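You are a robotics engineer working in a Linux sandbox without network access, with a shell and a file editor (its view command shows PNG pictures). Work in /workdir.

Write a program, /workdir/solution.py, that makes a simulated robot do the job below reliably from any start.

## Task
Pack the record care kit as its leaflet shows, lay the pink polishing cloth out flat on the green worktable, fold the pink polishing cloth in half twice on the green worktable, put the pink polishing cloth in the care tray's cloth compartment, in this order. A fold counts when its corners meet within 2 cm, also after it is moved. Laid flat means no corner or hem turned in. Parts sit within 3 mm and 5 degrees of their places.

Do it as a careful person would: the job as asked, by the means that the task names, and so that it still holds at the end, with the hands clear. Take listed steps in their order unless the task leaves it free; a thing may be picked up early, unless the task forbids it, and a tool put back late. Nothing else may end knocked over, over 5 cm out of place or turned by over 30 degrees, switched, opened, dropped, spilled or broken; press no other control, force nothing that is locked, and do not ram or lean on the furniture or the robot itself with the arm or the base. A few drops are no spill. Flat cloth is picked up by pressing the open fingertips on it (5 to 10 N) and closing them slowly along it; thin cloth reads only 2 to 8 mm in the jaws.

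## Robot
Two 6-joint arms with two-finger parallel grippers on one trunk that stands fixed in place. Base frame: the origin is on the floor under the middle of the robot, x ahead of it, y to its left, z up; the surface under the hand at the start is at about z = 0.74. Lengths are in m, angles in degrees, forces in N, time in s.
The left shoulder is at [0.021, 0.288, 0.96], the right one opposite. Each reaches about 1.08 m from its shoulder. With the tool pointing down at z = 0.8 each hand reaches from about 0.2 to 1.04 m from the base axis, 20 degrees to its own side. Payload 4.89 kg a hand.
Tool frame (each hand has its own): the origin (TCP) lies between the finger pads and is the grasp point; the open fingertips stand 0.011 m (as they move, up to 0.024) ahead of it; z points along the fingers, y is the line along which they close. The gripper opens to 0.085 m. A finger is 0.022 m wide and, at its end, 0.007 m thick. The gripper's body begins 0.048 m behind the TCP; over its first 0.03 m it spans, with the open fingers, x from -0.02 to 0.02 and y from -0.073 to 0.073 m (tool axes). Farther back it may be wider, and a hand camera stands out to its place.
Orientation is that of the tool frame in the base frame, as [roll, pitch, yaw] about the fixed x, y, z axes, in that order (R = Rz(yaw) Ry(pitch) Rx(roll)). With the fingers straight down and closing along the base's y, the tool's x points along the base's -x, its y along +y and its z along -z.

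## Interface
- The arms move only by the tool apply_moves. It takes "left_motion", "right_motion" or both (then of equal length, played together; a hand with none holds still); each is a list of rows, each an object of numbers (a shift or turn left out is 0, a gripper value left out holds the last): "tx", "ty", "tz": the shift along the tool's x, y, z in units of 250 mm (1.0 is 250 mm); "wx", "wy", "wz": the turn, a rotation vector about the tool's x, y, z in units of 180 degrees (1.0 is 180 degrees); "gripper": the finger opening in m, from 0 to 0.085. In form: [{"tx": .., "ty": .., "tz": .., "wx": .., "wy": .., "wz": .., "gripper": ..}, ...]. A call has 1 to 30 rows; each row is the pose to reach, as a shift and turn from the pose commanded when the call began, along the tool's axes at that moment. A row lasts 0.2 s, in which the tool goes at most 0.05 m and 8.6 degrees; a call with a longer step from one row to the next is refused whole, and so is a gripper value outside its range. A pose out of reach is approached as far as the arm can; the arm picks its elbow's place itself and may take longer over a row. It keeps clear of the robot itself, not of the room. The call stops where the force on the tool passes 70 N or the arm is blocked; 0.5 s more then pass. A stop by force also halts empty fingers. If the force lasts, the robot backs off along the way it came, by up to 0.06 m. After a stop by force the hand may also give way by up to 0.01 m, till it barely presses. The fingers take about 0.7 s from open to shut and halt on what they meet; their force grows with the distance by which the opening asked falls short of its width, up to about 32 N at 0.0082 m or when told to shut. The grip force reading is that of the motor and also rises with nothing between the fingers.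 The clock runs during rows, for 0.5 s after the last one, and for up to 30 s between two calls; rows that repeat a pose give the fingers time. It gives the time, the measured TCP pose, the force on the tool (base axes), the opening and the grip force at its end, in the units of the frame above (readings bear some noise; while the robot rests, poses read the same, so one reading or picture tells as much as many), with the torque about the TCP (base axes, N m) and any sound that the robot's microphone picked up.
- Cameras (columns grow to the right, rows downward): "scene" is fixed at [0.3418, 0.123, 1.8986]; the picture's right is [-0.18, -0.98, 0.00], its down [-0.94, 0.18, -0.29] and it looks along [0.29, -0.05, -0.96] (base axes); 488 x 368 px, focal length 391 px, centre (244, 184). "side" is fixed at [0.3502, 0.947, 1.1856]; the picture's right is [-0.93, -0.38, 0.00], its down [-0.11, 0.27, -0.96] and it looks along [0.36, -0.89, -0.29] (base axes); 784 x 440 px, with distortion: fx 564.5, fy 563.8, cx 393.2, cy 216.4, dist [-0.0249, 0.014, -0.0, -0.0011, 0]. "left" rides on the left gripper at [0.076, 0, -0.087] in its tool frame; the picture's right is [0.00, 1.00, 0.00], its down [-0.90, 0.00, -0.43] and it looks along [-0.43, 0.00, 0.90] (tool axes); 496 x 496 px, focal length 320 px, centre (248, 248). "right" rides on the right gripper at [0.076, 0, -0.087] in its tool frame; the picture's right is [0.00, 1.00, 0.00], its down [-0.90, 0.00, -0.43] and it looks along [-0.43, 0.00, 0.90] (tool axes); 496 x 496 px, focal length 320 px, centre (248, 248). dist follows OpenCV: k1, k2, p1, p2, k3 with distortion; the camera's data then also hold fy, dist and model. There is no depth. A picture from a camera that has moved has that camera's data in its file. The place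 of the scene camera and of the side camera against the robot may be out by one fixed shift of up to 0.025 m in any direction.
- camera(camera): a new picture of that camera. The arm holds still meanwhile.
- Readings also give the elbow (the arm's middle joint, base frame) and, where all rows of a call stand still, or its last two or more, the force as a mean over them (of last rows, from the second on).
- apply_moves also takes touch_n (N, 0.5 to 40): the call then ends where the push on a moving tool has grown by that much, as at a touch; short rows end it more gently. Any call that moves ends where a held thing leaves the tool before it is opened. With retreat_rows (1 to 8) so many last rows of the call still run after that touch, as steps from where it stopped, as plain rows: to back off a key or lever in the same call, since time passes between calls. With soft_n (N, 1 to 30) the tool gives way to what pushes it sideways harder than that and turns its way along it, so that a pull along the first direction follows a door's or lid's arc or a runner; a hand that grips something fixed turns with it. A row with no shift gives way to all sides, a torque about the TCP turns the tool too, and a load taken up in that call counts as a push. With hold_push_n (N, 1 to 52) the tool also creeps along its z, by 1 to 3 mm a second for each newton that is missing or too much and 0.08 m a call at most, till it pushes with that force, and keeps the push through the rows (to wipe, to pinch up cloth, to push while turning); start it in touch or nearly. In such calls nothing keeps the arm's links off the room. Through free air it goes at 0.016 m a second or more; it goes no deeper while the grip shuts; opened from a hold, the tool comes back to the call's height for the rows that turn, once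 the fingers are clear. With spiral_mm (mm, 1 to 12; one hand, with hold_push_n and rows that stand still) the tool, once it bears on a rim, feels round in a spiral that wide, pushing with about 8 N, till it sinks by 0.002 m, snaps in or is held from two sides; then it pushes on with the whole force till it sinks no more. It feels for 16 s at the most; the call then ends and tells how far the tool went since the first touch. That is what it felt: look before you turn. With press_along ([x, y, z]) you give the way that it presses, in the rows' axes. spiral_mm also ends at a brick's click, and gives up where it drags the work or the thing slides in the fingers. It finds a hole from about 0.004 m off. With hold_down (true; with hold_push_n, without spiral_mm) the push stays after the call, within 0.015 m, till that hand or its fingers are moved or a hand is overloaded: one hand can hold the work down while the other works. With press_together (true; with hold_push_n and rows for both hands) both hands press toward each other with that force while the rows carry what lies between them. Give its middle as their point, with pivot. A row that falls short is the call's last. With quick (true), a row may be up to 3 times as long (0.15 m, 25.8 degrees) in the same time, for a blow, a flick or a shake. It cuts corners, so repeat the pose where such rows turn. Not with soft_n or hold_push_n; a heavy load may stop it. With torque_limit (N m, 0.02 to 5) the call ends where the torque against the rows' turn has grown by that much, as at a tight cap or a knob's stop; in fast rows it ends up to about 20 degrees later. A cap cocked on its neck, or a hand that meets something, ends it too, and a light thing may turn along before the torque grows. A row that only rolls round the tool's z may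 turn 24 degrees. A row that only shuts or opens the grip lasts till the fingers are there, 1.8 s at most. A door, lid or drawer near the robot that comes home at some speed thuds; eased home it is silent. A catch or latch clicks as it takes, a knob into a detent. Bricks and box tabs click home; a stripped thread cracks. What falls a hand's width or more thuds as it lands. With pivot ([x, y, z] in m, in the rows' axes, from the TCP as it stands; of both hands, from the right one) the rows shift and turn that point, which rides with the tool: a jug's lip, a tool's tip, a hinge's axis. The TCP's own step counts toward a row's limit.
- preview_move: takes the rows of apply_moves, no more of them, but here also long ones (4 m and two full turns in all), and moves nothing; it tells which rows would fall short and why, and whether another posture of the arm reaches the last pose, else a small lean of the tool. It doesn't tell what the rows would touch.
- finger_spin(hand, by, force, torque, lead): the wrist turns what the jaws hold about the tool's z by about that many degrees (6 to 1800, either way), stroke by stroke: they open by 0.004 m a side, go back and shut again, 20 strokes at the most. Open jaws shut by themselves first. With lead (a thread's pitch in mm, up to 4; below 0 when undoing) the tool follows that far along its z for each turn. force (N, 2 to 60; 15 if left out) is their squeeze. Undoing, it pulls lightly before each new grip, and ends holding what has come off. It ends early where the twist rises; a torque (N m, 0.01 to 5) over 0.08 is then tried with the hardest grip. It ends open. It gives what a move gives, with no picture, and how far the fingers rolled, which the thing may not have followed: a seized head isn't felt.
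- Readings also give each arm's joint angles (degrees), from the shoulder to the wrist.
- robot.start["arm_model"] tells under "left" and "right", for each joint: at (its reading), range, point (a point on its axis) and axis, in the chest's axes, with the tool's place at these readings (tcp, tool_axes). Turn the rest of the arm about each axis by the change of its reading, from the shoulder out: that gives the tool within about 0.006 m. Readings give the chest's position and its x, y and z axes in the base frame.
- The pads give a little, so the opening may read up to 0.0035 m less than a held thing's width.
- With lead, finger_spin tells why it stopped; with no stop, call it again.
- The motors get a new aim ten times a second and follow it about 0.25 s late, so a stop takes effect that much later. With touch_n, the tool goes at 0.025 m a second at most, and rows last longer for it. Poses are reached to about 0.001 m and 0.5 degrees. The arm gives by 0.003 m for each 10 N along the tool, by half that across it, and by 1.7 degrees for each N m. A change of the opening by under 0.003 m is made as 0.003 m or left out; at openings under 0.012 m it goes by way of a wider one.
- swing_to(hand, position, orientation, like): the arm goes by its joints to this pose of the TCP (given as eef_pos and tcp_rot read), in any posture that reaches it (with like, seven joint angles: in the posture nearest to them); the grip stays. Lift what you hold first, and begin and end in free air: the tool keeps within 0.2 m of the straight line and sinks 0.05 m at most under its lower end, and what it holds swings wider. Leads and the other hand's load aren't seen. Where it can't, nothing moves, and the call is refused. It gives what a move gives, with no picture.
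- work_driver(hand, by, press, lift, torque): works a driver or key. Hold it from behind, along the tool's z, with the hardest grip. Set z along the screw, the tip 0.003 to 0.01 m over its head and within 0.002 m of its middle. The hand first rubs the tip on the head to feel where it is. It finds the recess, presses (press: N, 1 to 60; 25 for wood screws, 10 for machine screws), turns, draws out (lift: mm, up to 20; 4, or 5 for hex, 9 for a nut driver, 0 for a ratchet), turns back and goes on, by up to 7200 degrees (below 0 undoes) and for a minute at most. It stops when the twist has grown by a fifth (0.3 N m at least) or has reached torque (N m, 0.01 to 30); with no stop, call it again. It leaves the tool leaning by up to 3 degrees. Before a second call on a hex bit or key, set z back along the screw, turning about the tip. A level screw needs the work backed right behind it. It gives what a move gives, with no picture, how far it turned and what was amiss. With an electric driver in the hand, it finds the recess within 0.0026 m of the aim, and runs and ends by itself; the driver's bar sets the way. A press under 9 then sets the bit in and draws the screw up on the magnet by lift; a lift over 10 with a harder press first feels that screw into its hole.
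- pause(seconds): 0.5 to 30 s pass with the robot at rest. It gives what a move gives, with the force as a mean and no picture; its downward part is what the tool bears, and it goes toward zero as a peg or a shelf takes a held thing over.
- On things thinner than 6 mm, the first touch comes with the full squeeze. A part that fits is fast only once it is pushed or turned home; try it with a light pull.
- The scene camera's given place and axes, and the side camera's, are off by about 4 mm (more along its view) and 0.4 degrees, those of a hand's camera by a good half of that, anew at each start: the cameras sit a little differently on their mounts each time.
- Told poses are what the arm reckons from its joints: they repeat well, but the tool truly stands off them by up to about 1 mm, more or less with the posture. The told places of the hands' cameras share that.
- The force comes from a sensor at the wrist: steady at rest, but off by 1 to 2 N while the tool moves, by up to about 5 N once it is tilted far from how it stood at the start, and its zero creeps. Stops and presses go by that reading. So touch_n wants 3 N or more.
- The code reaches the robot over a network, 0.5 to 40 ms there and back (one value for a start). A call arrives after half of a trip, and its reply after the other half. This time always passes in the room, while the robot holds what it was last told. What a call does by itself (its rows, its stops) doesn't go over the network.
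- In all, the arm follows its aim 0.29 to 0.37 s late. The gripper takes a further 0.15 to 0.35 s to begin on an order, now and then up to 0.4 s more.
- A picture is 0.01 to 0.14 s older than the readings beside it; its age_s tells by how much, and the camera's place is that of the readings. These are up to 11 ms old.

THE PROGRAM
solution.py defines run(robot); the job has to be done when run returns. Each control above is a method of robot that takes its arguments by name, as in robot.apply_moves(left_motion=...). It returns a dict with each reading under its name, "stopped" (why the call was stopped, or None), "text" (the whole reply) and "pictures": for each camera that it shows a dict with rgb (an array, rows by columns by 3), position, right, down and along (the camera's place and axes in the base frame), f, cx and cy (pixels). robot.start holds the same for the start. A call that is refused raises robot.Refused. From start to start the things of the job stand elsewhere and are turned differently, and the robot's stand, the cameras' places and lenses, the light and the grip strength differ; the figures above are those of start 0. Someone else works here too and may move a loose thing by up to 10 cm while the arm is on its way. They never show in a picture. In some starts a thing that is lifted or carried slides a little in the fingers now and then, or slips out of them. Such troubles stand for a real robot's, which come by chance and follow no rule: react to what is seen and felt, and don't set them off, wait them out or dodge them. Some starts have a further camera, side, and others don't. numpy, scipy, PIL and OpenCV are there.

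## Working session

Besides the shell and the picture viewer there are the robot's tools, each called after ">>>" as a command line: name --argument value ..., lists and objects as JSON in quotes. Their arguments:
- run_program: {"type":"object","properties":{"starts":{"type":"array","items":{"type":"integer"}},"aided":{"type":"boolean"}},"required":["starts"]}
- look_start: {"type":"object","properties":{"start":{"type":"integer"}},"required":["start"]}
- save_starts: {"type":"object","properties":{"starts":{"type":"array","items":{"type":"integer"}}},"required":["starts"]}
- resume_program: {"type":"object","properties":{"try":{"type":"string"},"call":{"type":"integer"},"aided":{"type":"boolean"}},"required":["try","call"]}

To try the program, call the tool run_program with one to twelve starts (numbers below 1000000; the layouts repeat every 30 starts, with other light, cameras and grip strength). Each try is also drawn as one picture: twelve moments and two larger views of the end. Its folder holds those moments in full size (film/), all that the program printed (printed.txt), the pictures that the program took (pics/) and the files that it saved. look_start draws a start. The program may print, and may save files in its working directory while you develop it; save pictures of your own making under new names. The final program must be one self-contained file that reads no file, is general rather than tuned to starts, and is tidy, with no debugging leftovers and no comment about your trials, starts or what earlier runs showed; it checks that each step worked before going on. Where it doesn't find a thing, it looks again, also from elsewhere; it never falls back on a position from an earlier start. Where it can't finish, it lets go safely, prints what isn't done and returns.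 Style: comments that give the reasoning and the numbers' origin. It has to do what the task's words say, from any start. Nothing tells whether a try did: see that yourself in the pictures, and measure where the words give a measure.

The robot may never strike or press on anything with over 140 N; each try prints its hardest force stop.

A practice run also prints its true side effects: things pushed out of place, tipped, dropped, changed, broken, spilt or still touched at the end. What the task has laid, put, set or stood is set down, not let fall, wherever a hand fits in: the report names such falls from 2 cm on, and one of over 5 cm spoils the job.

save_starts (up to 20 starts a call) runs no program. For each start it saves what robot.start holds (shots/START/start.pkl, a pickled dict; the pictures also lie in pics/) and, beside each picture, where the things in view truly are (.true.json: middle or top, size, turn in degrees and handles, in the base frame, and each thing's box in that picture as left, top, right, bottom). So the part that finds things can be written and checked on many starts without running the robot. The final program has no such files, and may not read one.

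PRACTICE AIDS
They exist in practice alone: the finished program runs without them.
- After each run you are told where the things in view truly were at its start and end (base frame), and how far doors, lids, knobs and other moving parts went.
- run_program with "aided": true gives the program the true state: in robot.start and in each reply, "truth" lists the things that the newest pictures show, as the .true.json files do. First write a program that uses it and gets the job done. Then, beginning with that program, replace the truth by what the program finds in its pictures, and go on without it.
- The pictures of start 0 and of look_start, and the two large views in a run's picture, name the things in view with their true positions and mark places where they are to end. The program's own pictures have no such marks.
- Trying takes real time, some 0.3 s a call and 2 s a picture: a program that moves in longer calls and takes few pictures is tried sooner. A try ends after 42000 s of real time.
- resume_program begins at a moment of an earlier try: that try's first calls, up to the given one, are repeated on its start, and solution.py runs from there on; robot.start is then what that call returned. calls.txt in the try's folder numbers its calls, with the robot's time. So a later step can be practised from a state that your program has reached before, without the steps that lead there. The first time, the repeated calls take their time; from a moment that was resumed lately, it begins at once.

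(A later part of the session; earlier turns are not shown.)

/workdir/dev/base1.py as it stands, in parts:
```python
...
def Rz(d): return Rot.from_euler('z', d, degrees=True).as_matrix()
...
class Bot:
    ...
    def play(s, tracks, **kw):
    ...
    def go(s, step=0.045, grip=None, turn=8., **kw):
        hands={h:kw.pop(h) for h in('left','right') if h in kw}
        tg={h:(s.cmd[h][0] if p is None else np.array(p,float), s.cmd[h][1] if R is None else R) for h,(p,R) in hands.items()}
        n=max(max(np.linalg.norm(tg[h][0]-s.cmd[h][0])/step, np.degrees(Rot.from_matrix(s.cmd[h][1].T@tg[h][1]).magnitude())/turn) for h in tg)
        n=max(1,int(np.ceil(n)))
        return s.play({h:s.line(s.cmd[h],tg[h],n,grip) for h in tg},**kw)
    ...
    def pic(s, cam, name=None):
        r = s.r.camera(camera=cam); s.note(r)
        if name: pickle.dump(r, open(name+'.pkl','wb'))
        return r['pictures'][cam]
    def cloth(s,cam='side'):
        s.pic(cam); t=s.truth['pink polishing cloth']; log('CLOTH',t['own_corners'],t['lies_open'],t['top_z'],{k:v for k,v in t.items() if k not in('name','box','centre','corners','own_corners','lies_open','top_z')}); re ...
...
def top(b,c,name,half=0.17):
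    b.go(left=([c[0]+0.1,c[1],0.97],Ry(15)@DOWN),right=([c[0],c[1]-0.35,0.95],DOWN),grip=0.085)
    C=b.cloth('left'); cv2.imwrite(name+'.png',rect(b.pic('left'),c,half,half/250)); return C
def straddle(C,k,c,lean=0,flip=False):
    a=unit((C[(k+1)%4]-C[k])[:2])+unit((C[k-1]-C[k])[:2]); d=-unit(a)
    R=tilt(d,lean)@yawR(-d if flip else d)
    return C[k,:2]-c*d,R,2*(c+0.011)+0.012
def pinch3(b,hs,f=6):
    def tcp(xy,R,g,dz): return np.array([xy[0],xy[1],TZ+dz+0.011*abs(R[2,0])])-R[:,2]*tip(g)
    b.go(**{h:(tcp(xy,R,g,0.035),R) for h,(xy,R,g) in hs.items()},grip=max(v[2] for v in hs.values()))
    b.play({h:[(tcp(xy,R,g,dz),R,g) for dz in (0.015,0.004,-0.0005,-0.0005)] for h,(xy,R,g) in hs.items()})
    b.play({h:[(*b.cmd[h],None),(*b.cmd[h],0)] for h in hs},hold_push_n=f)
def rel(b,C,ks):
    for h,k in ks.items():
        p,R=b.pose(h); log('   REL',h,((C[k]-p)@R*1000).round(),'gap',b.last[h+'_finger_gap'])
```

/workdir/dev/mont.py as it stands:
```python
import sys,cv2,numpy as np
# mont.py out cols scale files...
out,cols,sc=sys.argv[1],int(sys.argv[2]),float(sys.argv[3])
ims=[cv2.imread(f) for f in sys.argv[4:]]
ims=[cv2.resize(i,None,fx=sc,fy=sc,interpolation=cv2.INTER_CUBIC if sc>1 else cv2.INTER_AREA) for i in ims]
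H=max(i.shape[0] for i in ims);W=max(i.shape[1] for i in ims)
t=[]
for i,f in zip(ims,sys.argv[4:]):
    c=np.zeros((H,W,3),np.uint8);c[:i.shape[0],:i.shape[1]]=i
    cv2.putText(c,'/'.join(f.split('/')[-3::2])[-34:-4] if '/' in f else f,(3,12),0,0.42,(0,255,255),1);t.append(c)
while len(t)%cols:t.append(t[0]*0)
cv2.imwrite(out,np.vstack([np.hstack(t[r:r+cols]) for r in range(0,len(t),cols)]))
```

>>> resume_program --try "runs/008_start18" --call 21 --aided true

```text
start 18: the program ran to its end; ended at 75 s after 41 calls; force stops 0; side effects: none; picture: runs/010_start18/film.png
truly, at the start (base frame, m): record care tray middle [0.577, -0.2, 0.761], turned -90.0 degrees; blue cleaner bottle middle [0.342, -0.064, 0.796], turned 169.0 degrees; orange cleaner bottle middle [0.43, -0.385, 0.776], turned -93.0 degrees; yellow stylus brush middle [0.456, -0.088, 0.774], turned -86.0 degrees; silver record weight middle [0.357, 0.027, 0.767], turned 42.0 degrees; black stylus scale middle [0.365, -0.433, 0.758], turned -65.0 degrees; walnut record brush middle [0.365, -0.24, 0.765], turned -94.0 degrees; green bubble level middle [0.365, -0.125, 0.76], turned -91.0 degrees; brass spindle adapter middle [0.43, -0.31, 0.765], turned -88.0 degrees; red stylus box middle [0.43, -0.148, 0.762], turned -85.0 degrees; purple stylus gel pot middle [0.433, -0.232, 0.762], turned -95.0 degrees; pink polishing cloth middle [0.684, 0.341, 0.757], its own corners [[0.651, 0.445, 0.741], [0.697, 0.396, 0.748], [0.798, 0.308, 0.741], [0.592, 0.284, 0.741]], 34% lying open; green worktable top [0.62, -0.18, 0.74], turned -90.0 degrees; care tray's cloth compartment top [0.577, -0.079, 0.755], turned -90.0 degrees; beige work board middle [0.505, -0.2,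 0.744], turned -90.0 degrees
truly, at the end (base frame, m): record care tray middle [0.577, -0.2, 0.761], turned -90.0 degrees; blue cleaner bottle middle [0.342, -0.064, 0.796], turned 169.0 degrees; orange cleaner bottle middle [0.43, -0.385, 0.776], turned -93.0 degrees; yellow stylus brush middle [0.456, -0.088, 0.774], turned -86.0 degrees; silver record weight middle [0.357, 0.027, 0.767], turned 42.0 degrees; black stylus scale middle [0.365, -0.433, 0.758], turned -65.0 degrees; walnut record brush middle [0.365, -0.24, 0.765], turned -94.0 degrees; green bubble level middle [0.365, -0.125, 0.76], turned -91.0 degrees; brass spindle adapter middle [0.43, -0.31, 0.765], turned -88.0 degrees; red stylus box middle [0.43, -0.148, 0.762], turned -85.0 degrees; purple stylus gel pot middle [0.433, -0.232, 0.762], turned -95.0 degrees; pink polishing cloth middle [0.428, 0.266, 0.746], its own corners [[0.351, 0.37, 0.745], [0.455, 0.386, 0.757], [0.469, 0.156, 0.757], [0.406, 0.129, 0.741]], 39% lying open; green worktable top [0.62, -0.18, 0.74], turned -90.0 degrees; care tray's cloth compartment top [0.577, -0.079, 0.755], turned -90.0 degrees; beige work board middle [0.505, -0.2, 0.744], turned -90.0 degrees
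```

```bash
cd /workdir; d=$(ls -d runs/* | tail -1); echo $d; grep -v " mv" $d/log.txt; grep hold_push $d/log.txt | cut -c1-260; python3 dev/mont.py pics/a.png 4 0.7 $d/r1.png $(ls $d/pics/*left.png $d/pics/*right.png | tail -12 | sed -n '2,3p;5,6p;8,10p')
```

```text
runs/010_start18
CLOTH [[0.378, 0.373, 0.742], [0.625, 0.381, 0.741], [0.631, 0.125, 0.741], [0.381, 0.146, 0.741]] 0.96 0.754 {}
CLOTH [[0.377, 0.378, 0.741], [0.617, 0.372, 0.741], [0.617, 0.14, 0.741], [0.388, 0.137, 0.741]] 0.9 0.76 {}
   REL left [-2. -0. 24.] gap 0.0016
   REL right [-4.  0. 22.] gap 0.0016
CLOTH [[0.384, 0.375, 0.742], [0.617, 0.372, 0.778], [0.618, 0.139, 0.778], [0.395, 0.135, 0.741]] 0.86 0.795 {}
   REL left [-2. -0. 24.] gap 0.0016
   REL right [-4.  0. 22.] gap 0.0016
CLOTH [[0.384, 0.375, 0.741], [0.634, 0.385, 0.742], [0.645, 0.139, 0.741], [0.395, 0.135, 0.741]] 0.95 0.751 {}
CLOTH [[0.389, 0.37, 0.766], [0.619, 0.396, 0.741], [0.648, 0.143, 0.741], [0.398, 0.137, 0.74]] 0.93 0.766 {}
   REL left [-1. -1. -1.] gap 0.0016
   REL right [ 9. -1. 24.] gap 0.0
CLOTH [[0.389, 0.369, 0.804], [0.613, 0.399, 0.741], [0.647, 0.147, 0.741], [0.392, 0.135, 0.741]] 0.91 0.804 {}
   REL left [-2. -1. -1.] gap 0.0016
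   REL right [29.  2. 55.] gap 0.0
CLOTH [[0.365, 0.368, 0.747], [0.613, 0.398, 0.742], [0.647, 0.147, 0.741], [0.392, 0.134, 0.741]] 0.96 0.755 {}
CLOTH [[0.362, 0.371, 0.745], [0.603, 0.386, 0.741], [0.64, 0.152, 0.744], [0.396, 0.129, 0.741]] 0.9 0.76 {}
   REL left [-5. -1. 23.] gap 0.0013
   REL right [ 1. -0. 19.] gap 0.002
CLOTH [[0.351, 0.37, 0.745], [0.483, 0.386, 0.835], [0.519, 0.152, 0.838], [0.405, 0.132, 0.741]] 0.48 0.846 {}
CLOTH [[0.351, 0.37, 0.745], [0.431, 0.386, 0.829], [0.459, 0.153, 0.83], [0.406, 0.132, 0.741]] 0.39 0.839 {}
CLOTH [[0.351, 0.37, 0.745], [0.455, 0.386, 0.757], [0.469, 0.156, 0.757], [0.406, 0.129, 0.741]] 0.39 0.766 {}
CLOTH [[0.351, 0.37, 0.745], [0.455, 0.386, 0.757], [0.469, 0.156, 0.757], [0.406, 0.129, 0.741]] 0.39 0.766 {}
 mv 2 {'hold_push_n': 6} real 27.3 t 36.6 None [('l', [0.6187, 0.3732, 0.7647], [179.9, -0.1, 46.6], [-0.4, 0.3, 5.9], 0.0016, 45.1), ('r', [0.6202, 0.1368, 0.7632], [179.9, 0.1, -46.8], [-0.3, -0.2, 6.4], 0.0016, 44.9)] []
 mv 2 {'hold_push_n': 6} real 56.1 t 51.6 None [('l', [0.3888, 0.371, 0.7646], [-179.7, 0.1, 137.5], [-0.8, 0.4, 7.7], 0.0016, 17.4), ('r', [0.3958, 0.1357, 0.7656], [179.7, 25.1, -133.6], [-0.7, -0.9, 5.2], 0.0, 36.3)] []
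 mv 2 {'hold_push_n': 6} real 35.8 t 63.9 None [('l', [0.6064, 0.3897, 0.7644], [179.7, 0.3, 52.7], [-1.3, -0.2, 6.3], 0.0013, 44.8), ('r', [0.6394, 0.1521, 0.7635], [-180.0, 0.1, -40.0], [-0.5, -0.6, 6.0], 0.002, 27.1)] []
```

View /workdir/pics/a.png

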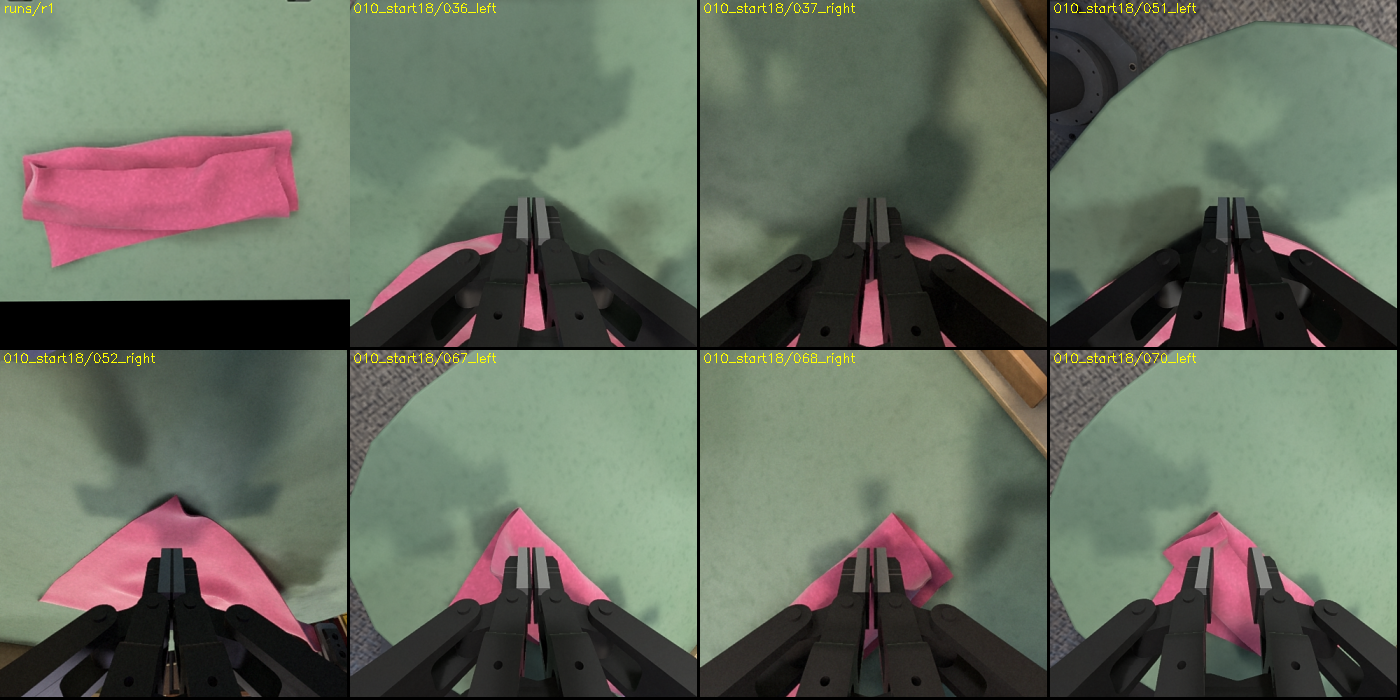

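```bash
cd /workdir; d=$(ls -d runs/* | tail -1); grep " mv" $d/log.txt | tail -5 | cut -c1-420; grep " mv" $d/log.txt | cut -c1-50 | head -12; python3 dev/mont.py pics/a.png 2 0.7 $(ls $d/pics/*side.png | tail -2)
```

```text
 mv 6 {} real 37.2 t 66.8 None [('l', [0.479, 0.3903, 0.8591], [163.9, -11.8, 54.0], [0.5, -1.1, -0.1], 0.0013, 44.9), ('r', [0.512, 0.1528, 0.856], [-166.8, -15.1, -41.6], [-0.3, 0.4, -0.2], 0.002, 27.2)] []
 mv 6 {} real 12.9 t 67.9 None [('l', [0.4241, 0.3901, 0.8517], [159.2, -15.1, 55.0], [0.4, -0.6, 0.3], 0.0013, 44.8), ('r', [0.4499, 0.153, 0.8473], [-162.3, -19.9, -43.4], [0.4, 0.5, 0.3], 0.002, 27.3)] []
 mv 1 {} real 10.3 t 69.2 None [('l', [0.4243, 0.3902, 0.8517], [159.2, -15.1, 55.0], [0.4, -0.1, 0.3], 0.0203, 0.1), ('r', [0.4499, 0.1531, 0.8473], [-162.3, -19.9, -43.4], [0.6, -0.3, 0.5], 0.02, 0.1)] []
 mv 1 {} real 6.1 t 71.1 None [('l', [0.4042, 0.3903, 0.8919], [159.2, -15.1, 55.0], [0.5, -0.7, -0.4], 0.0203, 0.1), ('r', [0.4308, 0.1527, 0.8876], [-162.4, -19.9, -43.4], [-0.6, -0.6, -0.1], 0.02, 0.0)] []
 mv 18 {} real 11.5 t 75.4 None [('l', [0.5443, 0.2568, 0.9707], [179.8, -15.1, -179.7], [-0.5, 1.0, 0.1], 0.0851, 0.1), ('r', [0.4454, -0.0939, 0.9502], [179.8, -0.2, -179.8], [-0.3, 1.0, -0.8], 0.0851, 0.0)] []
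 mv 17 {} real 8.2 t 31.4 None [('l', [0.6189, 0.3
 mv 4 {} real 5.7 t 32.9 None [('l', [0.6189, 0.37
 mv 2 {'hold_push_n': 6} real 27.3 t 36.6 None [('
 mv 1 {} real 10.4 t 37.5 None [('l', [0.6183, 0.3
 mv 1 {} real 11.0 t 38.4 None [('l', [0.6226, 0.3
 mv 1 {} real 21.6 t 40.1 None [('l', [0.6227, 0.3
 mv 2 {} real 9.5 t 41.2 None [('l', [0.6187, 0.37
 mv 12 {} real 13.4 t 44.3 None [('l', [0.389, 0.3
 mv 4 {} real 12.0 t 45.8 None [('l', [0.3897, 0.3
 mv 2 {'hold_push_n': 6} real 56.1 t 51.6 None [('
 mv 1 {} real 11.0 t 52.7 stopped in row 1 (right 
 mv 1 {} real 10.4 t 53.7 None [('l', [0.3844, 0.3
```

View /workdir/pics/a.png

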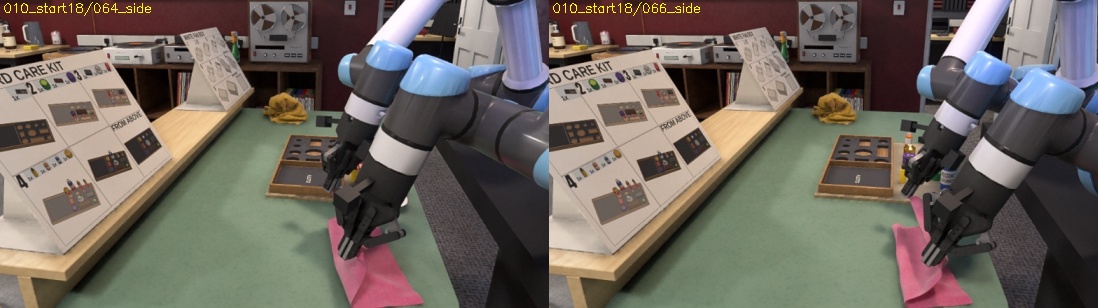

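```bash
cd /workdir; cat >> dev/base1.py <<'E'
def fold(b,ends,height,n=12,dyaw={},stop=None):
    hs=list(ends); R0={h:b.cmd[h][1] for h in hs}; a={h:b.cmd[h][0].copy() for h in hs}
    def arc(ts):
        return {h:[(a[h]+(np.array(ends[h])-a[h])*(1-np.cos(t))/2+[0,0,height*np.sin(t)],Rz(dyaw.get(h,0)*t/np.pi)@R0[h],None) for t in ts] for h in hs}
    ts=np.linspace(0,np.pi,n+1)
    if stop:
        b.play(arc(ts[1:stop])); b.cloth('left'); b.pic('right')
    b.play(arc(ts[stop or 1:]))
E
cat > dev/e8.py <<'E'
def run(robot):
    b = Bot(robot)
    C=b.cloth(); cen=C.mean(0)
    ks={'left':1,'right':2}
    hs={h:straddle(C,k,0.008,flip=True) for h,k in ks.items()}
    pinch3(b,hs); C1=b.cloth('left'); rel(b,C1,ks)
    if min(b.last[h+'_finger_gap'] for h in hs)<0.0007: return
    y={h:b.cmd[h][0][1] for h in hs}
    fold(b,{'left':[0.381,y['left'],0.772],'right':[0.381,y['right'],0.772]},0.085,dyaw={'right':-90},stop=8)
    b.cloth('left'); b.pic('right')
    b.play({h:[(*b.cmd[h],0.02)] for h in hs}); b.cloth('left');b.pic('right')
    b.go(**{h:(b.cmd[h][0]+[0,0,0.045],None) for h in hs})
    C=top(b,cen-[0.06,0,0],'r1')
E
cat dev/base1.py dev/e8.py > solution.py
```

```text
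(no output)
```

>>> resume_program --try "runs/008_start18" --call 21 --aided true

```text
start 18: the program ran to its end; ended at 44 s after 18 calls; force stops 0; side effects: none; picture: runs/011_start18/film.png
truly, at the start (base frame, m): record care tray middle [0.577, -0.2, 0.761], turned -90.0 degrees; blue cleaner bottle middle [0.342, -0.064, 0.796], turned 169.0 degrees; orange cleaner bottle middle [0.43, -0.385, 0.776], turned -93.0 degrees; yellow stylus brush middle [0.456, -0.088, 0.774], turned -86.0 degrees; silver record weight middle [0.357, 0.027, 0.767], turned 42.0 degrees; black stylus scale middle [0.365, -0.433, 0.758], turned -65.0 degrees; walnut record brush middle [0.365, -0.24, 0.765], turned -94.0 degrees; green bubble level middle [0.365, -0.125, 0.76], turned -91.0 degrees; brass spindle adapter middle [0.43, -0.31, 0.765], turned -88.0 degrees; red stylus box middle [0.43, -0.148, 0.762], turned -85.0 degrees; purple stylus gel pot middle [0.433, -0.232, 0.762], turned -95.0 degrees; pink polishing cloth middle [0.684, 0.341, 0.757], its own corners [[0.651, 0.445, 0.741], [0.697, 0.396, 0.748], [0.798, 0.308, 0.741], [0.592, 0.284, 0.741]], 34% lying open; green worktable top [0.62, -0.18, 0.74], turned -90.0 degrees; care tray's cloth compartment top [0.577, -0.079, 0.755], turned -90.0 degrees; beige work board middle [0.505, -0.2, 0.744], turned -90.0 degrees
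truly, at the end (base frame, m): record care tray middle [0.577, -0.2, 0.761], turned -90.0 degrees; blue cleaner bottle middle [0.342, -0.064, 0.796], turned 169.0 degrees; orange cleaner bottle middle [0.43, -0.385, 0.776], turned -93.0 degrees; yellow stylus brush middle [0.456, -0.088, 0.774], turned -86.0 degrees; silver record weight middle [0.357, 0.027, 0.767], turned 42.0 degrees; black stylus scale middle [0.365, -0.433, 0.758], turned -65.0 degrees; walnut record brush middle [0.365, -0.24, 0.765], turned -94.0 degrees; green bubble level middle [0.365, -0.125, 0.76], turned -91.0 degrees; brass spindle adapter middle [0.43, -0.31, 0.765], turned -88.0 degrees; red stylus box middle [0.43, -0.148, 0.762], turned -85.0 degrees; purple stylus gel pot middle [0.433, -0.232, 0.762], turned -95.0 degrees; pink polishing cloth middle [0.41, 0.262, 0.743], its own corners [[0.372, 0.381, 0.741], [0.339, 0.378, 0.763], [0.329, 0.137, 0.748], [0.379, 0.135, 0.741]], 56% lying open; green worktable top [0.62, -0.18, 0.74], turned -90.0 degrees; care tray's cloth compartment top [0.577, -0.079, 0.755], turned -90.0 degrees; beige work board middle [0.505, -0.2, 0.744], turned -90.0 degrees
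```

```bash
cd /workdir; d=$(ls -d runs/* | tail -1); echo $d; cut -c1-210 $d/log.txt; tail -1 $d/calls.txt; python3 dev/mont.py pics/a.png 4 0.7 $d/r1.png $(ls $d/pics/*left.png $d/pics/*right.png | tail -8 | head -6)
```

```text
runs/011_start18
CLOTH [[0.378, 0.373, 0.742], [0.625, 0.381, 0.741], [0.631, 0.125, 0.741], [0.381, 0.146, 0.741]] 0.96 0.754 {}
 mv 9 {} real 5.3 t 30.1 None [('l', [0.6198, 0.3746, 0.7954], [180.0, -0.2, -133.5], [-0.7, -0.4, 0.5], 0.05, 0.0), ('r', [0.6252, 0.1313, 0.7953], [180.0, -0.2, 133.2], [0.1, -0.7, 0.8], 0.05, 0.1)] []
 mv 4 {} real 4.6 t 31.5 None [('l', [0.6201, 0.3747, 0.7614], [-180.0, 0.0, -133.6], [-2.0, -0.2, 5.1], 0.05, 0.2), ('r', [0.6251, 0.1314, 0.7603], [-179.9, -0.1, 133.3], [0.4, 0.6, 1.7], 0.0504, 0.6)] []
 mv 2 {'hold_push_n': 6} real 17.8 t 34.0 None [('l', [0.6197, 0.3743, 0.7643], [180.0, 0.1, -133.5], [-0.5, 0.4, 6.0], 0.0016, 35.9), ('r', [0.625, 0.1314, 0.7632], [-179.9, -0.1, 133.3], [-0.4, -1.7, 7.3], 0.
CLOTH [[0.377, 0.377, 0.742], [0.617, 0.372, 0.741], [0.619, 0.138, 0.741], [0.382, 0.143, 0.741]] 0.91 0.757 {}
   REL left [ 4.  0. 23.] gap 0.0016
   REL right [ 9.  0. 22.] gap 0.0016
 mv 7 {} real 15.7 t 36.1 None [('l', [0.4695, 0.375, 0.8498], [180.0, 0.0, -133.5], [0.0, 0.1, 0.1], 0.0016, 35.8), ('r', [0.4719, 0.1316, 0.8486], [-179.8, -0.1, 80.6], [1.2, 0.9, -0.4], 0.0013, 44.9)] []
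CLOTH [[0.374, 0.378, 0.741], [0.466, 0.373, 0.826], [0.474, 0.141, 0.826], [0.382, 0.143, 0.741]] 0.49 0.842 {}
 mv 5 {} real 16.9 t 37.6 None [('l', [0.3853, 0.3751, 0.7935], [180.0, 0.1, -133.5], [0.0, -0.3, 0.5], 0.0016, 35.4), ('r', [0.3878, 0.1315, 0.795], [-179.5, 0.1, 51.8], [0.1, 0.6, -0.1], 0.0013, 45.3)] []
CLOTH [[0.372, 0.378, 0.741], [0.382, 0.372, 0.77], [0.395, 0.139, 0.772], [0.382, 0.143, 0.741]] 0.42 0.788 {}
 mv 1 {} real 17.7 t 39.0 None [('l', [0.3853, 0.375, 0.7934], [180.0, 0.1, -133.5], [0.2, -0.1, 0.3], 0.0203, 0.1), ('r', [0.3878, 0.1315, 0.7949], [-179.5, 0.1, 51.8], [0.1, 0.8, 0.5], 0.0203, 0.1)] []
CLOTH [[0.372, 0.381, 0.741], [0.339, 0.378, 0.763], [0.329, 0.137, 0.747], [0.379, 0.135, 0.741]] 0.56 0.763 {}
 mv 2 {} real 7.0 t 40.1 None [('l', [0.3846, 0.3748, 0.8376], [180.0, 0.1, -133.5], [-0.5, 0.2, -0.3], 0.0203, 0.0), ('r', [0.3875, 0.1313, 0.8393], [-179.5, 0.1, 51.8], [-0.1, 0.3, -0.5], 0.0203, 0.0)] []
 mv 17 {} real 15.7 t 44.1 None [('l', [0.5438, 0.2566, 0.9692], [-179.9, -15.2, 180.0], [-0.7, 0.5, -0.1], 0.0851, 0.0), ('r', [0.4429, -0.0933, 0.9497], [-179.8, 0.0, -179.9], [0.4, -0.1, -0.6], 0.0851, 0.0)]
CLOTH [[0.372, 0.381, 0.741], [0.339, 0.378, 0.763], [0.329, 0.137, 0.748], [0.379, 0.135, 0.741]] 0.56 0.763 {}
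39 44.2 s camera
```

View /workdir/pics/a.png

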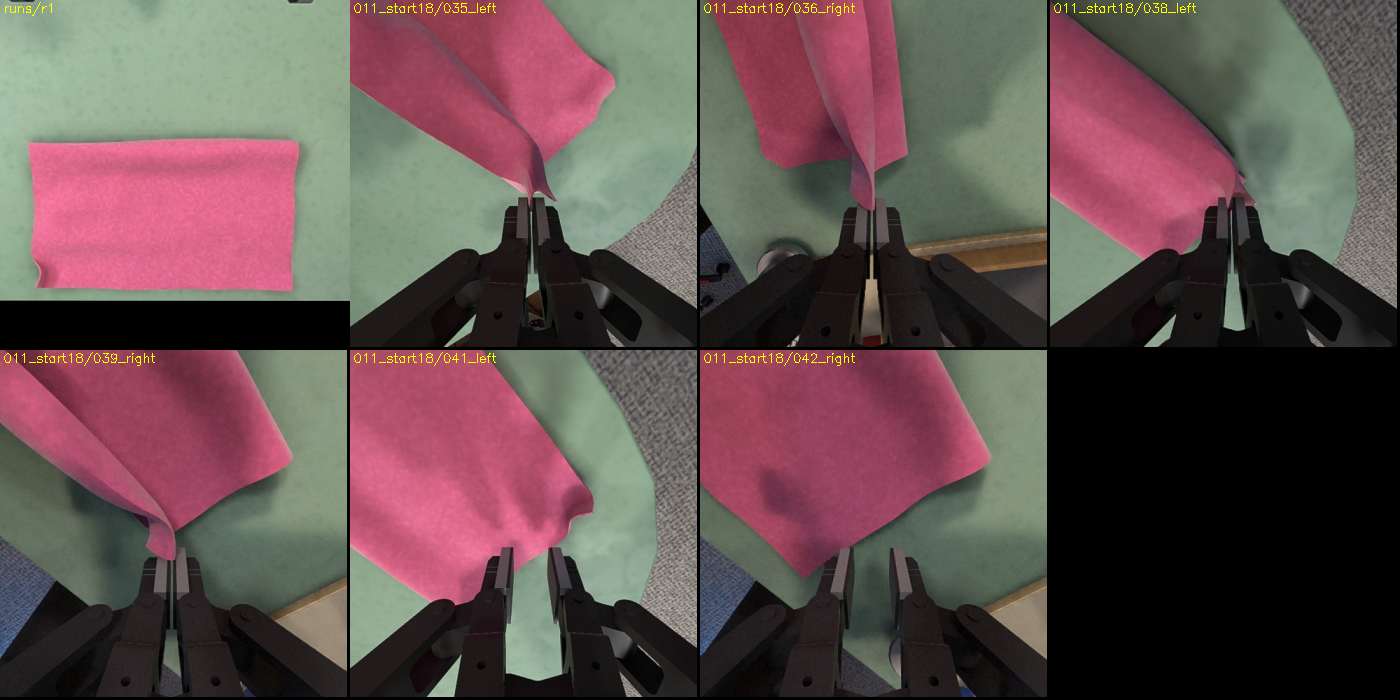

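```bash
cd /workdir; ls; ls dev runs; cat dev/base1.py; cat t1.py
```

```text
dev
pics
runs
shots
solution.py
start0
t1.py
t2.py
dev:
base0.py
base1.py
e1.py
e2.py
e3.py
e4.py
e5.py
e6.py
e7.py
e8.py
mont.py

runs:
003_start8
004_start0
005_start0
006_start0
006_start11
006_start18
007_start11
007_start18
008_start18
009_start18
010_start18
011_start18
import time, pickle
import numpy as np, cv2
from scipy.spatial.transform import Rotation as Rot
np.set_printoptions(precision=4, suppress=True, linewidth=200)
def rpy(a): return Rot.from_euler('xyz', a, degrees=True).as_matrix()
def Rz(d): return Rot.from_euler('z', d, degrees=True).as_matrix()
def Ry(d): return Rot.from_euler('y', d, degrees=True).as_matrix()
def Rx(d): return Rot.from_euler('x', d, degrees=True).as_matrix()
DOWN = np.diag([-1., 1., -1.])
TZ=0.74
_log=open('log.txt','w',buffering=1)
def log(*a): print(*a,file=_log)
def tip(g):
    return 0.024-0.05715*(np.cos(np.radians(5.3))-np.sqrt(1-((g/2-0.0053)/0.05715)**2))
class Bot:
    def __init__(s, robot):
        s.r = robot; s.last = robot.start; s.truth={}
        if 'left_eef_pos' not in s.last: s.last=robot.pause(seconds=0.5)
        s.cmd={h:s.pose(h) for h in('left','right')}; s.note(robot.start); s.n=0
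    def note(s,r):
        for t in r.get('truth',[]) or []: s.truth[t['name']]=t
    def pose(s, h):
        return np.array(s.last[h+'_eef_pos']), rpy(s.last[h+'_tcp_rot'])
    def play(s, tracks, **kw):
        # tracks: hand -> list of (p,R,grip)
        n=max(len(t) for t in tracks.values())
        tracks={h:list(t)+[t[-1]]*(n-len(t)) for h,t in tracks.items()}
        for i0 in range(0,n,30):
            args={}
            for h,t in tracks.items():
                p0,R0=s.cmd[h]; rows=[]
                for p,R,g in t[i0:i0+30]:
                    d=R0.T@(np.array(p)-p0)/.25; w=Rot.from_matrix(R0.T@R).as_rotvec()/np.pi
                    row=dict(tx=d[0],ty=d[1],tz=d[2],wx=w[0],wy=w[1],wz=w[2])
                    if g is not None: row['gripper']=g
                    rows.append({k:float(v) for k,v in row.items()})
                args[h+'_motion']=rows
            t0=time.time()
            s.last=r=s.r.apply_moves(**args,**kw)
            for h,t in tracks.items():
                p,R,g=t[i0:i0+30][-1]
                m=s.pose(h)
                if r['stopped'] or 'hold_push_n' in kw or np.linalg.norm(m[0]-p)>0.008: s.cmd[h]=(m[0],R if np.linalg.norm(Rot.from_matrix(R.T@m[1]).as_rotvec())<0.02 else m[1])
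                else: s.cmd[h]=(np.array(p,float),R)
            log(' mv',len(rows),kw,'real %.1f'%(time.time()-t0),'t',r['time'],r['stopped'],[(h[0],r[h+'_eef_pos'],r[h+'_tcp_rot'],r[h+'_ft_force'],r[h+'_finger_gap'],r[h+'_grip_force']) for h in tracks], [l for l in r['text'].split('\n') if not l.startswith(('time','left','right','chest'))])
            if r['stopped']: break
        return s.last
    def line(s,a,b,n,g=None):
        rv=Rot.from_matrix(a[1].T@b[1]).as_rotvec()
        return [(a[0]+(np.array(b[0])-a[0])*i/n, a[1]@Rot.from_rotvec(rv*i/n).as_matrix(), g) for i in range(1,n+1)]
    def go(s, step=0.045, grip=None, turn=8., **kw):
        hands={h:kw.pop(h) for h in('left','right') if h in kw}
        tg={h:(s.cmd[h][0] if p is None else np.array(p,float), s.cmd[h][1] if R is None else R) for h,(p,R) in hands.items()}
        n=max(max(np.linalg.norm(tg[h][0]-s.cmd[h][0])/step, np.degrees(Rot.from_matrix(s.cmd[h][1].T@tg[h][1]).magnitude())/turn) for h in tg)
        n=max(1,int(np.ceil(n)))
        return s.play({h:s.line(s.cmd[h],tg[h],n,grip) for h in tg},**kw)
    def grip(s,h,g,n=1):
        return s.play({h:[(*s.cmd[h],g)]*n})
    def pic(s, cam, name=None):
        r = s.r.camera(camera=cam); s.note(r)
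        if name: pickle.dump(r, open(name+'.pkl','wb'))
        return r['pictures'][cam]
    def cloth(s,cam='side'):
        s.pic(cam); t=s.truth['pink polishing cloth']; log('CLOTH',t['own_corners'],t['lies_open'],t['top_z'],{k:v for k,v in t.items() if k not in('name','box','centre','corners','own_corners','lies_open','top_z')}); return np.array(t['own_corners'])
    def pinch(s,hands,g=0.04,f=7,n=2):
        s.go(**{h:([xy[0],xy[1],TZ+tip(g)+0.008],R) for h,(xy,R) in hands.items()},grip=g)
        s.play({h:[(np.array([xy[0],xy[1],TZ+tip(g)+0.001]),R,g)]*2 for h,(xy,R) in hands.items()})
        s.play({h:[(*s.cmd[h],g)]*3+[(*s.cmd[h],g*(1-(i+1)/n)) for i in range(n)] for h in hands},hold_push_n=f)

def yawR(d):
    # tool x along horizontal direction d
    return Rz(np.degrees(np.arctan2(-d[1],-d[0])))@DOWN
def unit(v): v=np.array(v,float); return v/np.linalg.norm(v)
def tilt(d,deg):
    # lean the hand's body toward horizontal direction d
    return Rot.from_rotvec(np.radians(deg)*np.array([-d[1],d[0],0])).as_matrix()
def pinch2(b,hs,f=7):
    # hs: hand -> (xy,R,g)
    b.go(**{h:([xy[0],xy[1],TZ+0.06],R) for h,(xy,R,g) in hs.items()},grip=max(v[2] for v in hs.values()))
    b.play({h:[(np.array([xy[0],xy[1],TZ+tip(g)+dz]),R,g) for dz in (0.015,0.004,0.0,0.0)] for h,(xy,R,g) in hs.items()})
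    b.play({h:[(*b.cmd[h],None),(*b.cmd[h],0)] for h in hs},hold_push_n=f)
def rect(pic,c,half=0.2,res=0.001,z=0.742):
    n=int(2*half/res); v,u=np.mgrid[:n,:n]
    P=np.stack([c[0]+half-v*res,c[1]+half-u*res,np.full(u.shape,z)],-1)-pic['position']
    d=P@pic['along']
    return cv2.remap(pic['rgb'][...,::-1].copy(),(P@pic['right']/d*pic['f']+pic['cx']-.5).astype('f4'),(P@pic['down']/d*pic['f']+pic['cy']-.5).astype('f4'),cv2.INTER_CUBIC)
def top(b,c,name,half=0.17):
    b.go(left=([c[0]+0.1,c[1],0.97],Ry(15)@DOWN),right=([c[0],c[1]-0.35,0.95],DOWN),grip=0.085)
    C=b.cloth('left'); cv2.imwrite(name+'.png',rect(b.pic('left'),c,half,half/250)); return C
def straddle(C,k,c,lean=0,flip=False):
    a=unit((C[(k+1)%4]-C[k])[:2])+unit((C[k-1]-C[k])[:2]); d=-unit(a)
    R=tilt(d,lean)@yawR(-d if flip else d)
    return C[k,:2]-c*d,R,2*(c+0.011)+0.012
def pinch3(b,hs,f=6):
    def tcp(xy,R,g,dz): return np.array([xy[0],xy[1],TZ+dz+0.011*abs(R[2,0])])-R[:,2]*tip(g)
    b.go(**{h:(tcp(xy,R,g,0.035),R) for h,(xy,R,g) in hs.items()},grip=max(v[2] for v in hs.values()))
    b.play({h:[(tcp(xy,R,g,dz),R,g) for dz in (0.015,0.004,-0.0005,-0.0005)] for h,(xy,R,g) in hs.items()})
    b.play({h:[(*b.cmd[h],None),(*b.cmd[h],0)] for h in hs},hold_push_n=f)
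def rel(b,C,ks):
    for h,k in ks.items():
        p,R=b.pose(h); log('   REL',h,((C[k]-p)@R*1000).round(),'gap',b.last[h+'_finger_gap'])
def fold(b,ends,height,n=12,dyaw={},stop=None):
    hs=list(ends); R0={h:b.cmd[h][1] for h in hs}; a={h:b.cmd[h][0].copy() for h in hs}
    def arc(ts):
        return {h:[(a[h]+(np.array(ends[h])-a[h])*(1-np.cos(t))/2+[0,0,height*np.sin(t)],Rz(dyaw.get(h,0)*t/np.pi)@R0[h],None) for t in ts] for h in hs}
    ts=np.linspace(0,np.pi,n+1)
    if stop:
        b.play(arc(ts[1:stop])); b.cloth('left'); b.pic('right')
    b.play(arc(ts[stop or 1:]))
import json,pickle,glob
import numpy as np
def truth(s):
    th={}
    for f in glob.glob(f'shots/{s}/pics/*.true.json'):
        for t in json.load(open(f))['things']: th[t['name']]=t
    return th
if __name__=='__main__':
  names=set()
  for s in range(30):
    th=truth(s); names|=set(th)
    tr=th['record care tray']; c=np.array(tr['centre'])
    d=pickle.load(open(f'shots/{s}/start.pkl','rb'))
    print('---',s,'tray',tr['centre'],tr['yaw'],'table',th['green worktable']['top'],th['green worktable']['yaw'],'board',(th.get('beige work board',{}).get('centre'),th.get('beige work board',{}).get('yaw')))
    cl=th['pink polishing cloth']; print('    cloth',cl['centre'],cl['lies_open'],cl['top_z'])
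    for n,t in th.items():
        if t.get('tilt',0): print('    ',n,t['centre'],t['size'],t['yaw'],'tilt',t['tilt'],t['foot_top_z'])
  print(names)
```

```bash
cd /workdir; cat dev/e8.py; ls runs/004_start0 runs/004_start0/pics; cat shots/0/pics/000_scene.true.json | head -c 5000
```

```text
def run(robot):
    b = Bot(robot)
    C=b.cloth(); cen=C.mean(0)
    ks={'left':1,'right':2}
    hs={h:straddle(C,k,0.008,flip=True) for h,k in ks.items()}
    pinch3(b,hs); C1=b.cloth('left'); rel(b,C1,ks)
    if min(b.last[h+'_finger_gap'] for h in hs)<0.0007: return
    y={h:b.cmd[h][0][1] for h in hs}
    fold(b,{'left':[0.381,y['left'],0.772],'right':[0.381,y['right'],0.772]},0.085,dyaw={'right':-90},stop=8)
    b.cloth('left'); b.pic('right')
    b.play({h:[(*b.cmd[h],0.02)] for h in hs}); b.cloth('left');b.pic('right')
    b.go(**{h:(b.cmd[h][0]+[0,0,0.045],None) for h in hs})
    C=top(b,cen-[0.06,0,0],'r1')
runs/004_start0:
calls.txt
cloth.pkl
film
film.png
leaf1.pkl
leaf2.pkl
leaf3.pkl
parts1.pkl
parts2.pkl
pics
printed.txt
solution.py
tray1.pkl
tray2.pkl

runs/004_start0/pics:
000_left.json
000_left.png
000_right.json
000_right.png
000_scene.json
000_scene.png
000_side.json
000_side.png
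002_left.json
002_left.png
003_right.json
003_right.png
005_left.json
005_left.png
006_right.json
006_right.png
009_left.json
009_left.png
010_right.json
010_right.png
012_left.json
012_left.png
013_right.json
013_right.png
014_scene.json
014_scene.png
015_side.json
015_side.png
{"time_s": 0.0, "things": [{"name": "record care tray", "centre": [0.677, -0.2, 0.761], "size": [0.42, 0.19, 0.024], "yaw": -90.0, "tilt": 0, "foot_top_z": [0.749, 0.773], "box": [259, 134, 404, 218]}, {"name": "blue cleaner bottle", "centre": [0.448, 0.067, 0.788], "size": [0.036, 0.036, 0.095], "yaw": -36.0, "tilt": 0, "foot_top_z": [0.74, 0.835], "box": [255, 258, 269, 273]}, {"name": "orange cleaner bottle", "centre": [0.53, -0.385, 0.776], "size": [0.024, 0.024, 0.055], "yaw": -93.0, "tilt": 0, "foot_top_z": [0.749, 0.804], "box": [399, 204, 412, 215]}, {"name": "yellow stylus brush", "centre": [0.54, -0.08, 0.774], "size": [0.018, 0.018, 0.05], "yaw": -18.0, "tilt": 0, "foot_top_z": [0.749, 0.799], "box": [300, 221, 308, 229]}, {"name": "silver record weight", "centre": [0.465, -0.03, 0.768], "size": [0.056, 0.056, 0.038], "yaw": -87.0, "tilt": 0, "foot_top_z": [0.749, 0.787], "box": [283, 244, 303, 264]}, {"name": "black stylus scale", "centre": [0.465, -0.365, 0.76], "size": [0.066, 0.036, 0.022], "yaw": -84.0, "tilt": 0, "foot_top_z": [0.749, 0.771], "box": [391, 223, 418, 242]}, {"name": "walnut record brush", "centre": [0.462, -0.221, 0.765], "size": [0.102, 0.034, 0.032], "yaw": -85.0, "tilt": 0, "foot_top_z": [0.749, 0.781], "box": [339, 232, 377, 253]}, {"name": "green bubble level", "centre": [0.448, -0.094, 0.76], "size": [0.032, 0.032, 0.022], "yaw": -167.0, "tilt": 0, "foot_top_z": [0.749, 0.771], "box": [310, 249, 322, 261]}, {"name": "brass spindle adapter", "centre": [0.53, -0.31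, 0.765], "size": [0.038, 0.038, 0.032], "yaw": -88.0, "tilt": 0, "foot_top_z": [0.749, 0.781], "box": [372, 208, 388, 222]}, {"name": "red stylus box", "centre": [0.521, -0.135, 0.762], "size": [0.04, 0.026, 0.026], "yaw": 92.0, "tilt": 0, "foot_top_z": [0.749, 0.775], "box": [315, 222, 332, 235]}, {"name": "purple stylus gel pot", "centre": [0.533, -0.232, 0.762], "size": [0.042, 0.042, 0.026], "yaw": -95.0, "tilt": 0, "foot_top_z": [0.749, 0.775], "box": [346, 211, 363, 226]}, {"name": "pink polishing cloth", "centre": [0.774, 0.306, 0.758], "corners": [[0.692, 0.246, 0.753], [0.762, 0.194, 0.747], [0.841, 0.379, 0.745], [0.811, 0.411, 0.741]], "top_z": 0.793, "own_corners": [[0.811, 0.411, 0.741], [0.788, 0.335, 0.741], [0.833, 0.23, 0.741], [0.701, 0.235, 0.772]], "lies_open": 0.26, "box": [131, 155, 197, 197]}, {"name": "green worktable", "top": [0.72, -0.18, 0.74], "size": [1.38, 0.64], "yaw": -90.0}, {"name": "care tray's cloth compartment", "top": [0.677, -0.079, 0.755], "size": [0.164, 0.176], "yaw": -90.0}, {"name": "beige work board", "centre": [0.605, -0.2, 0.744], "size": [0.44, 0.35, 0.009], "yaw": -90.0, "tilt": 0, "foot_top_z": [0.74, 0.749], "box": [255, 157, 424, 270]}]}
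```

View /workdir/start0/pics/000_scene.png

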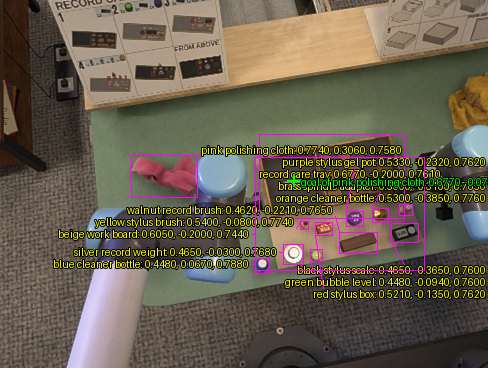

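```bash
cd /workdir; python dev/mont.py /tmp/m.png 2 1.5 runs/004_start0/pics/002_left.png runs/004_start0/pics/003_right.png runs/004_start0/pics/005_left.png runs/004_start0/pics/006_right.png
```

```text
(no output)
```

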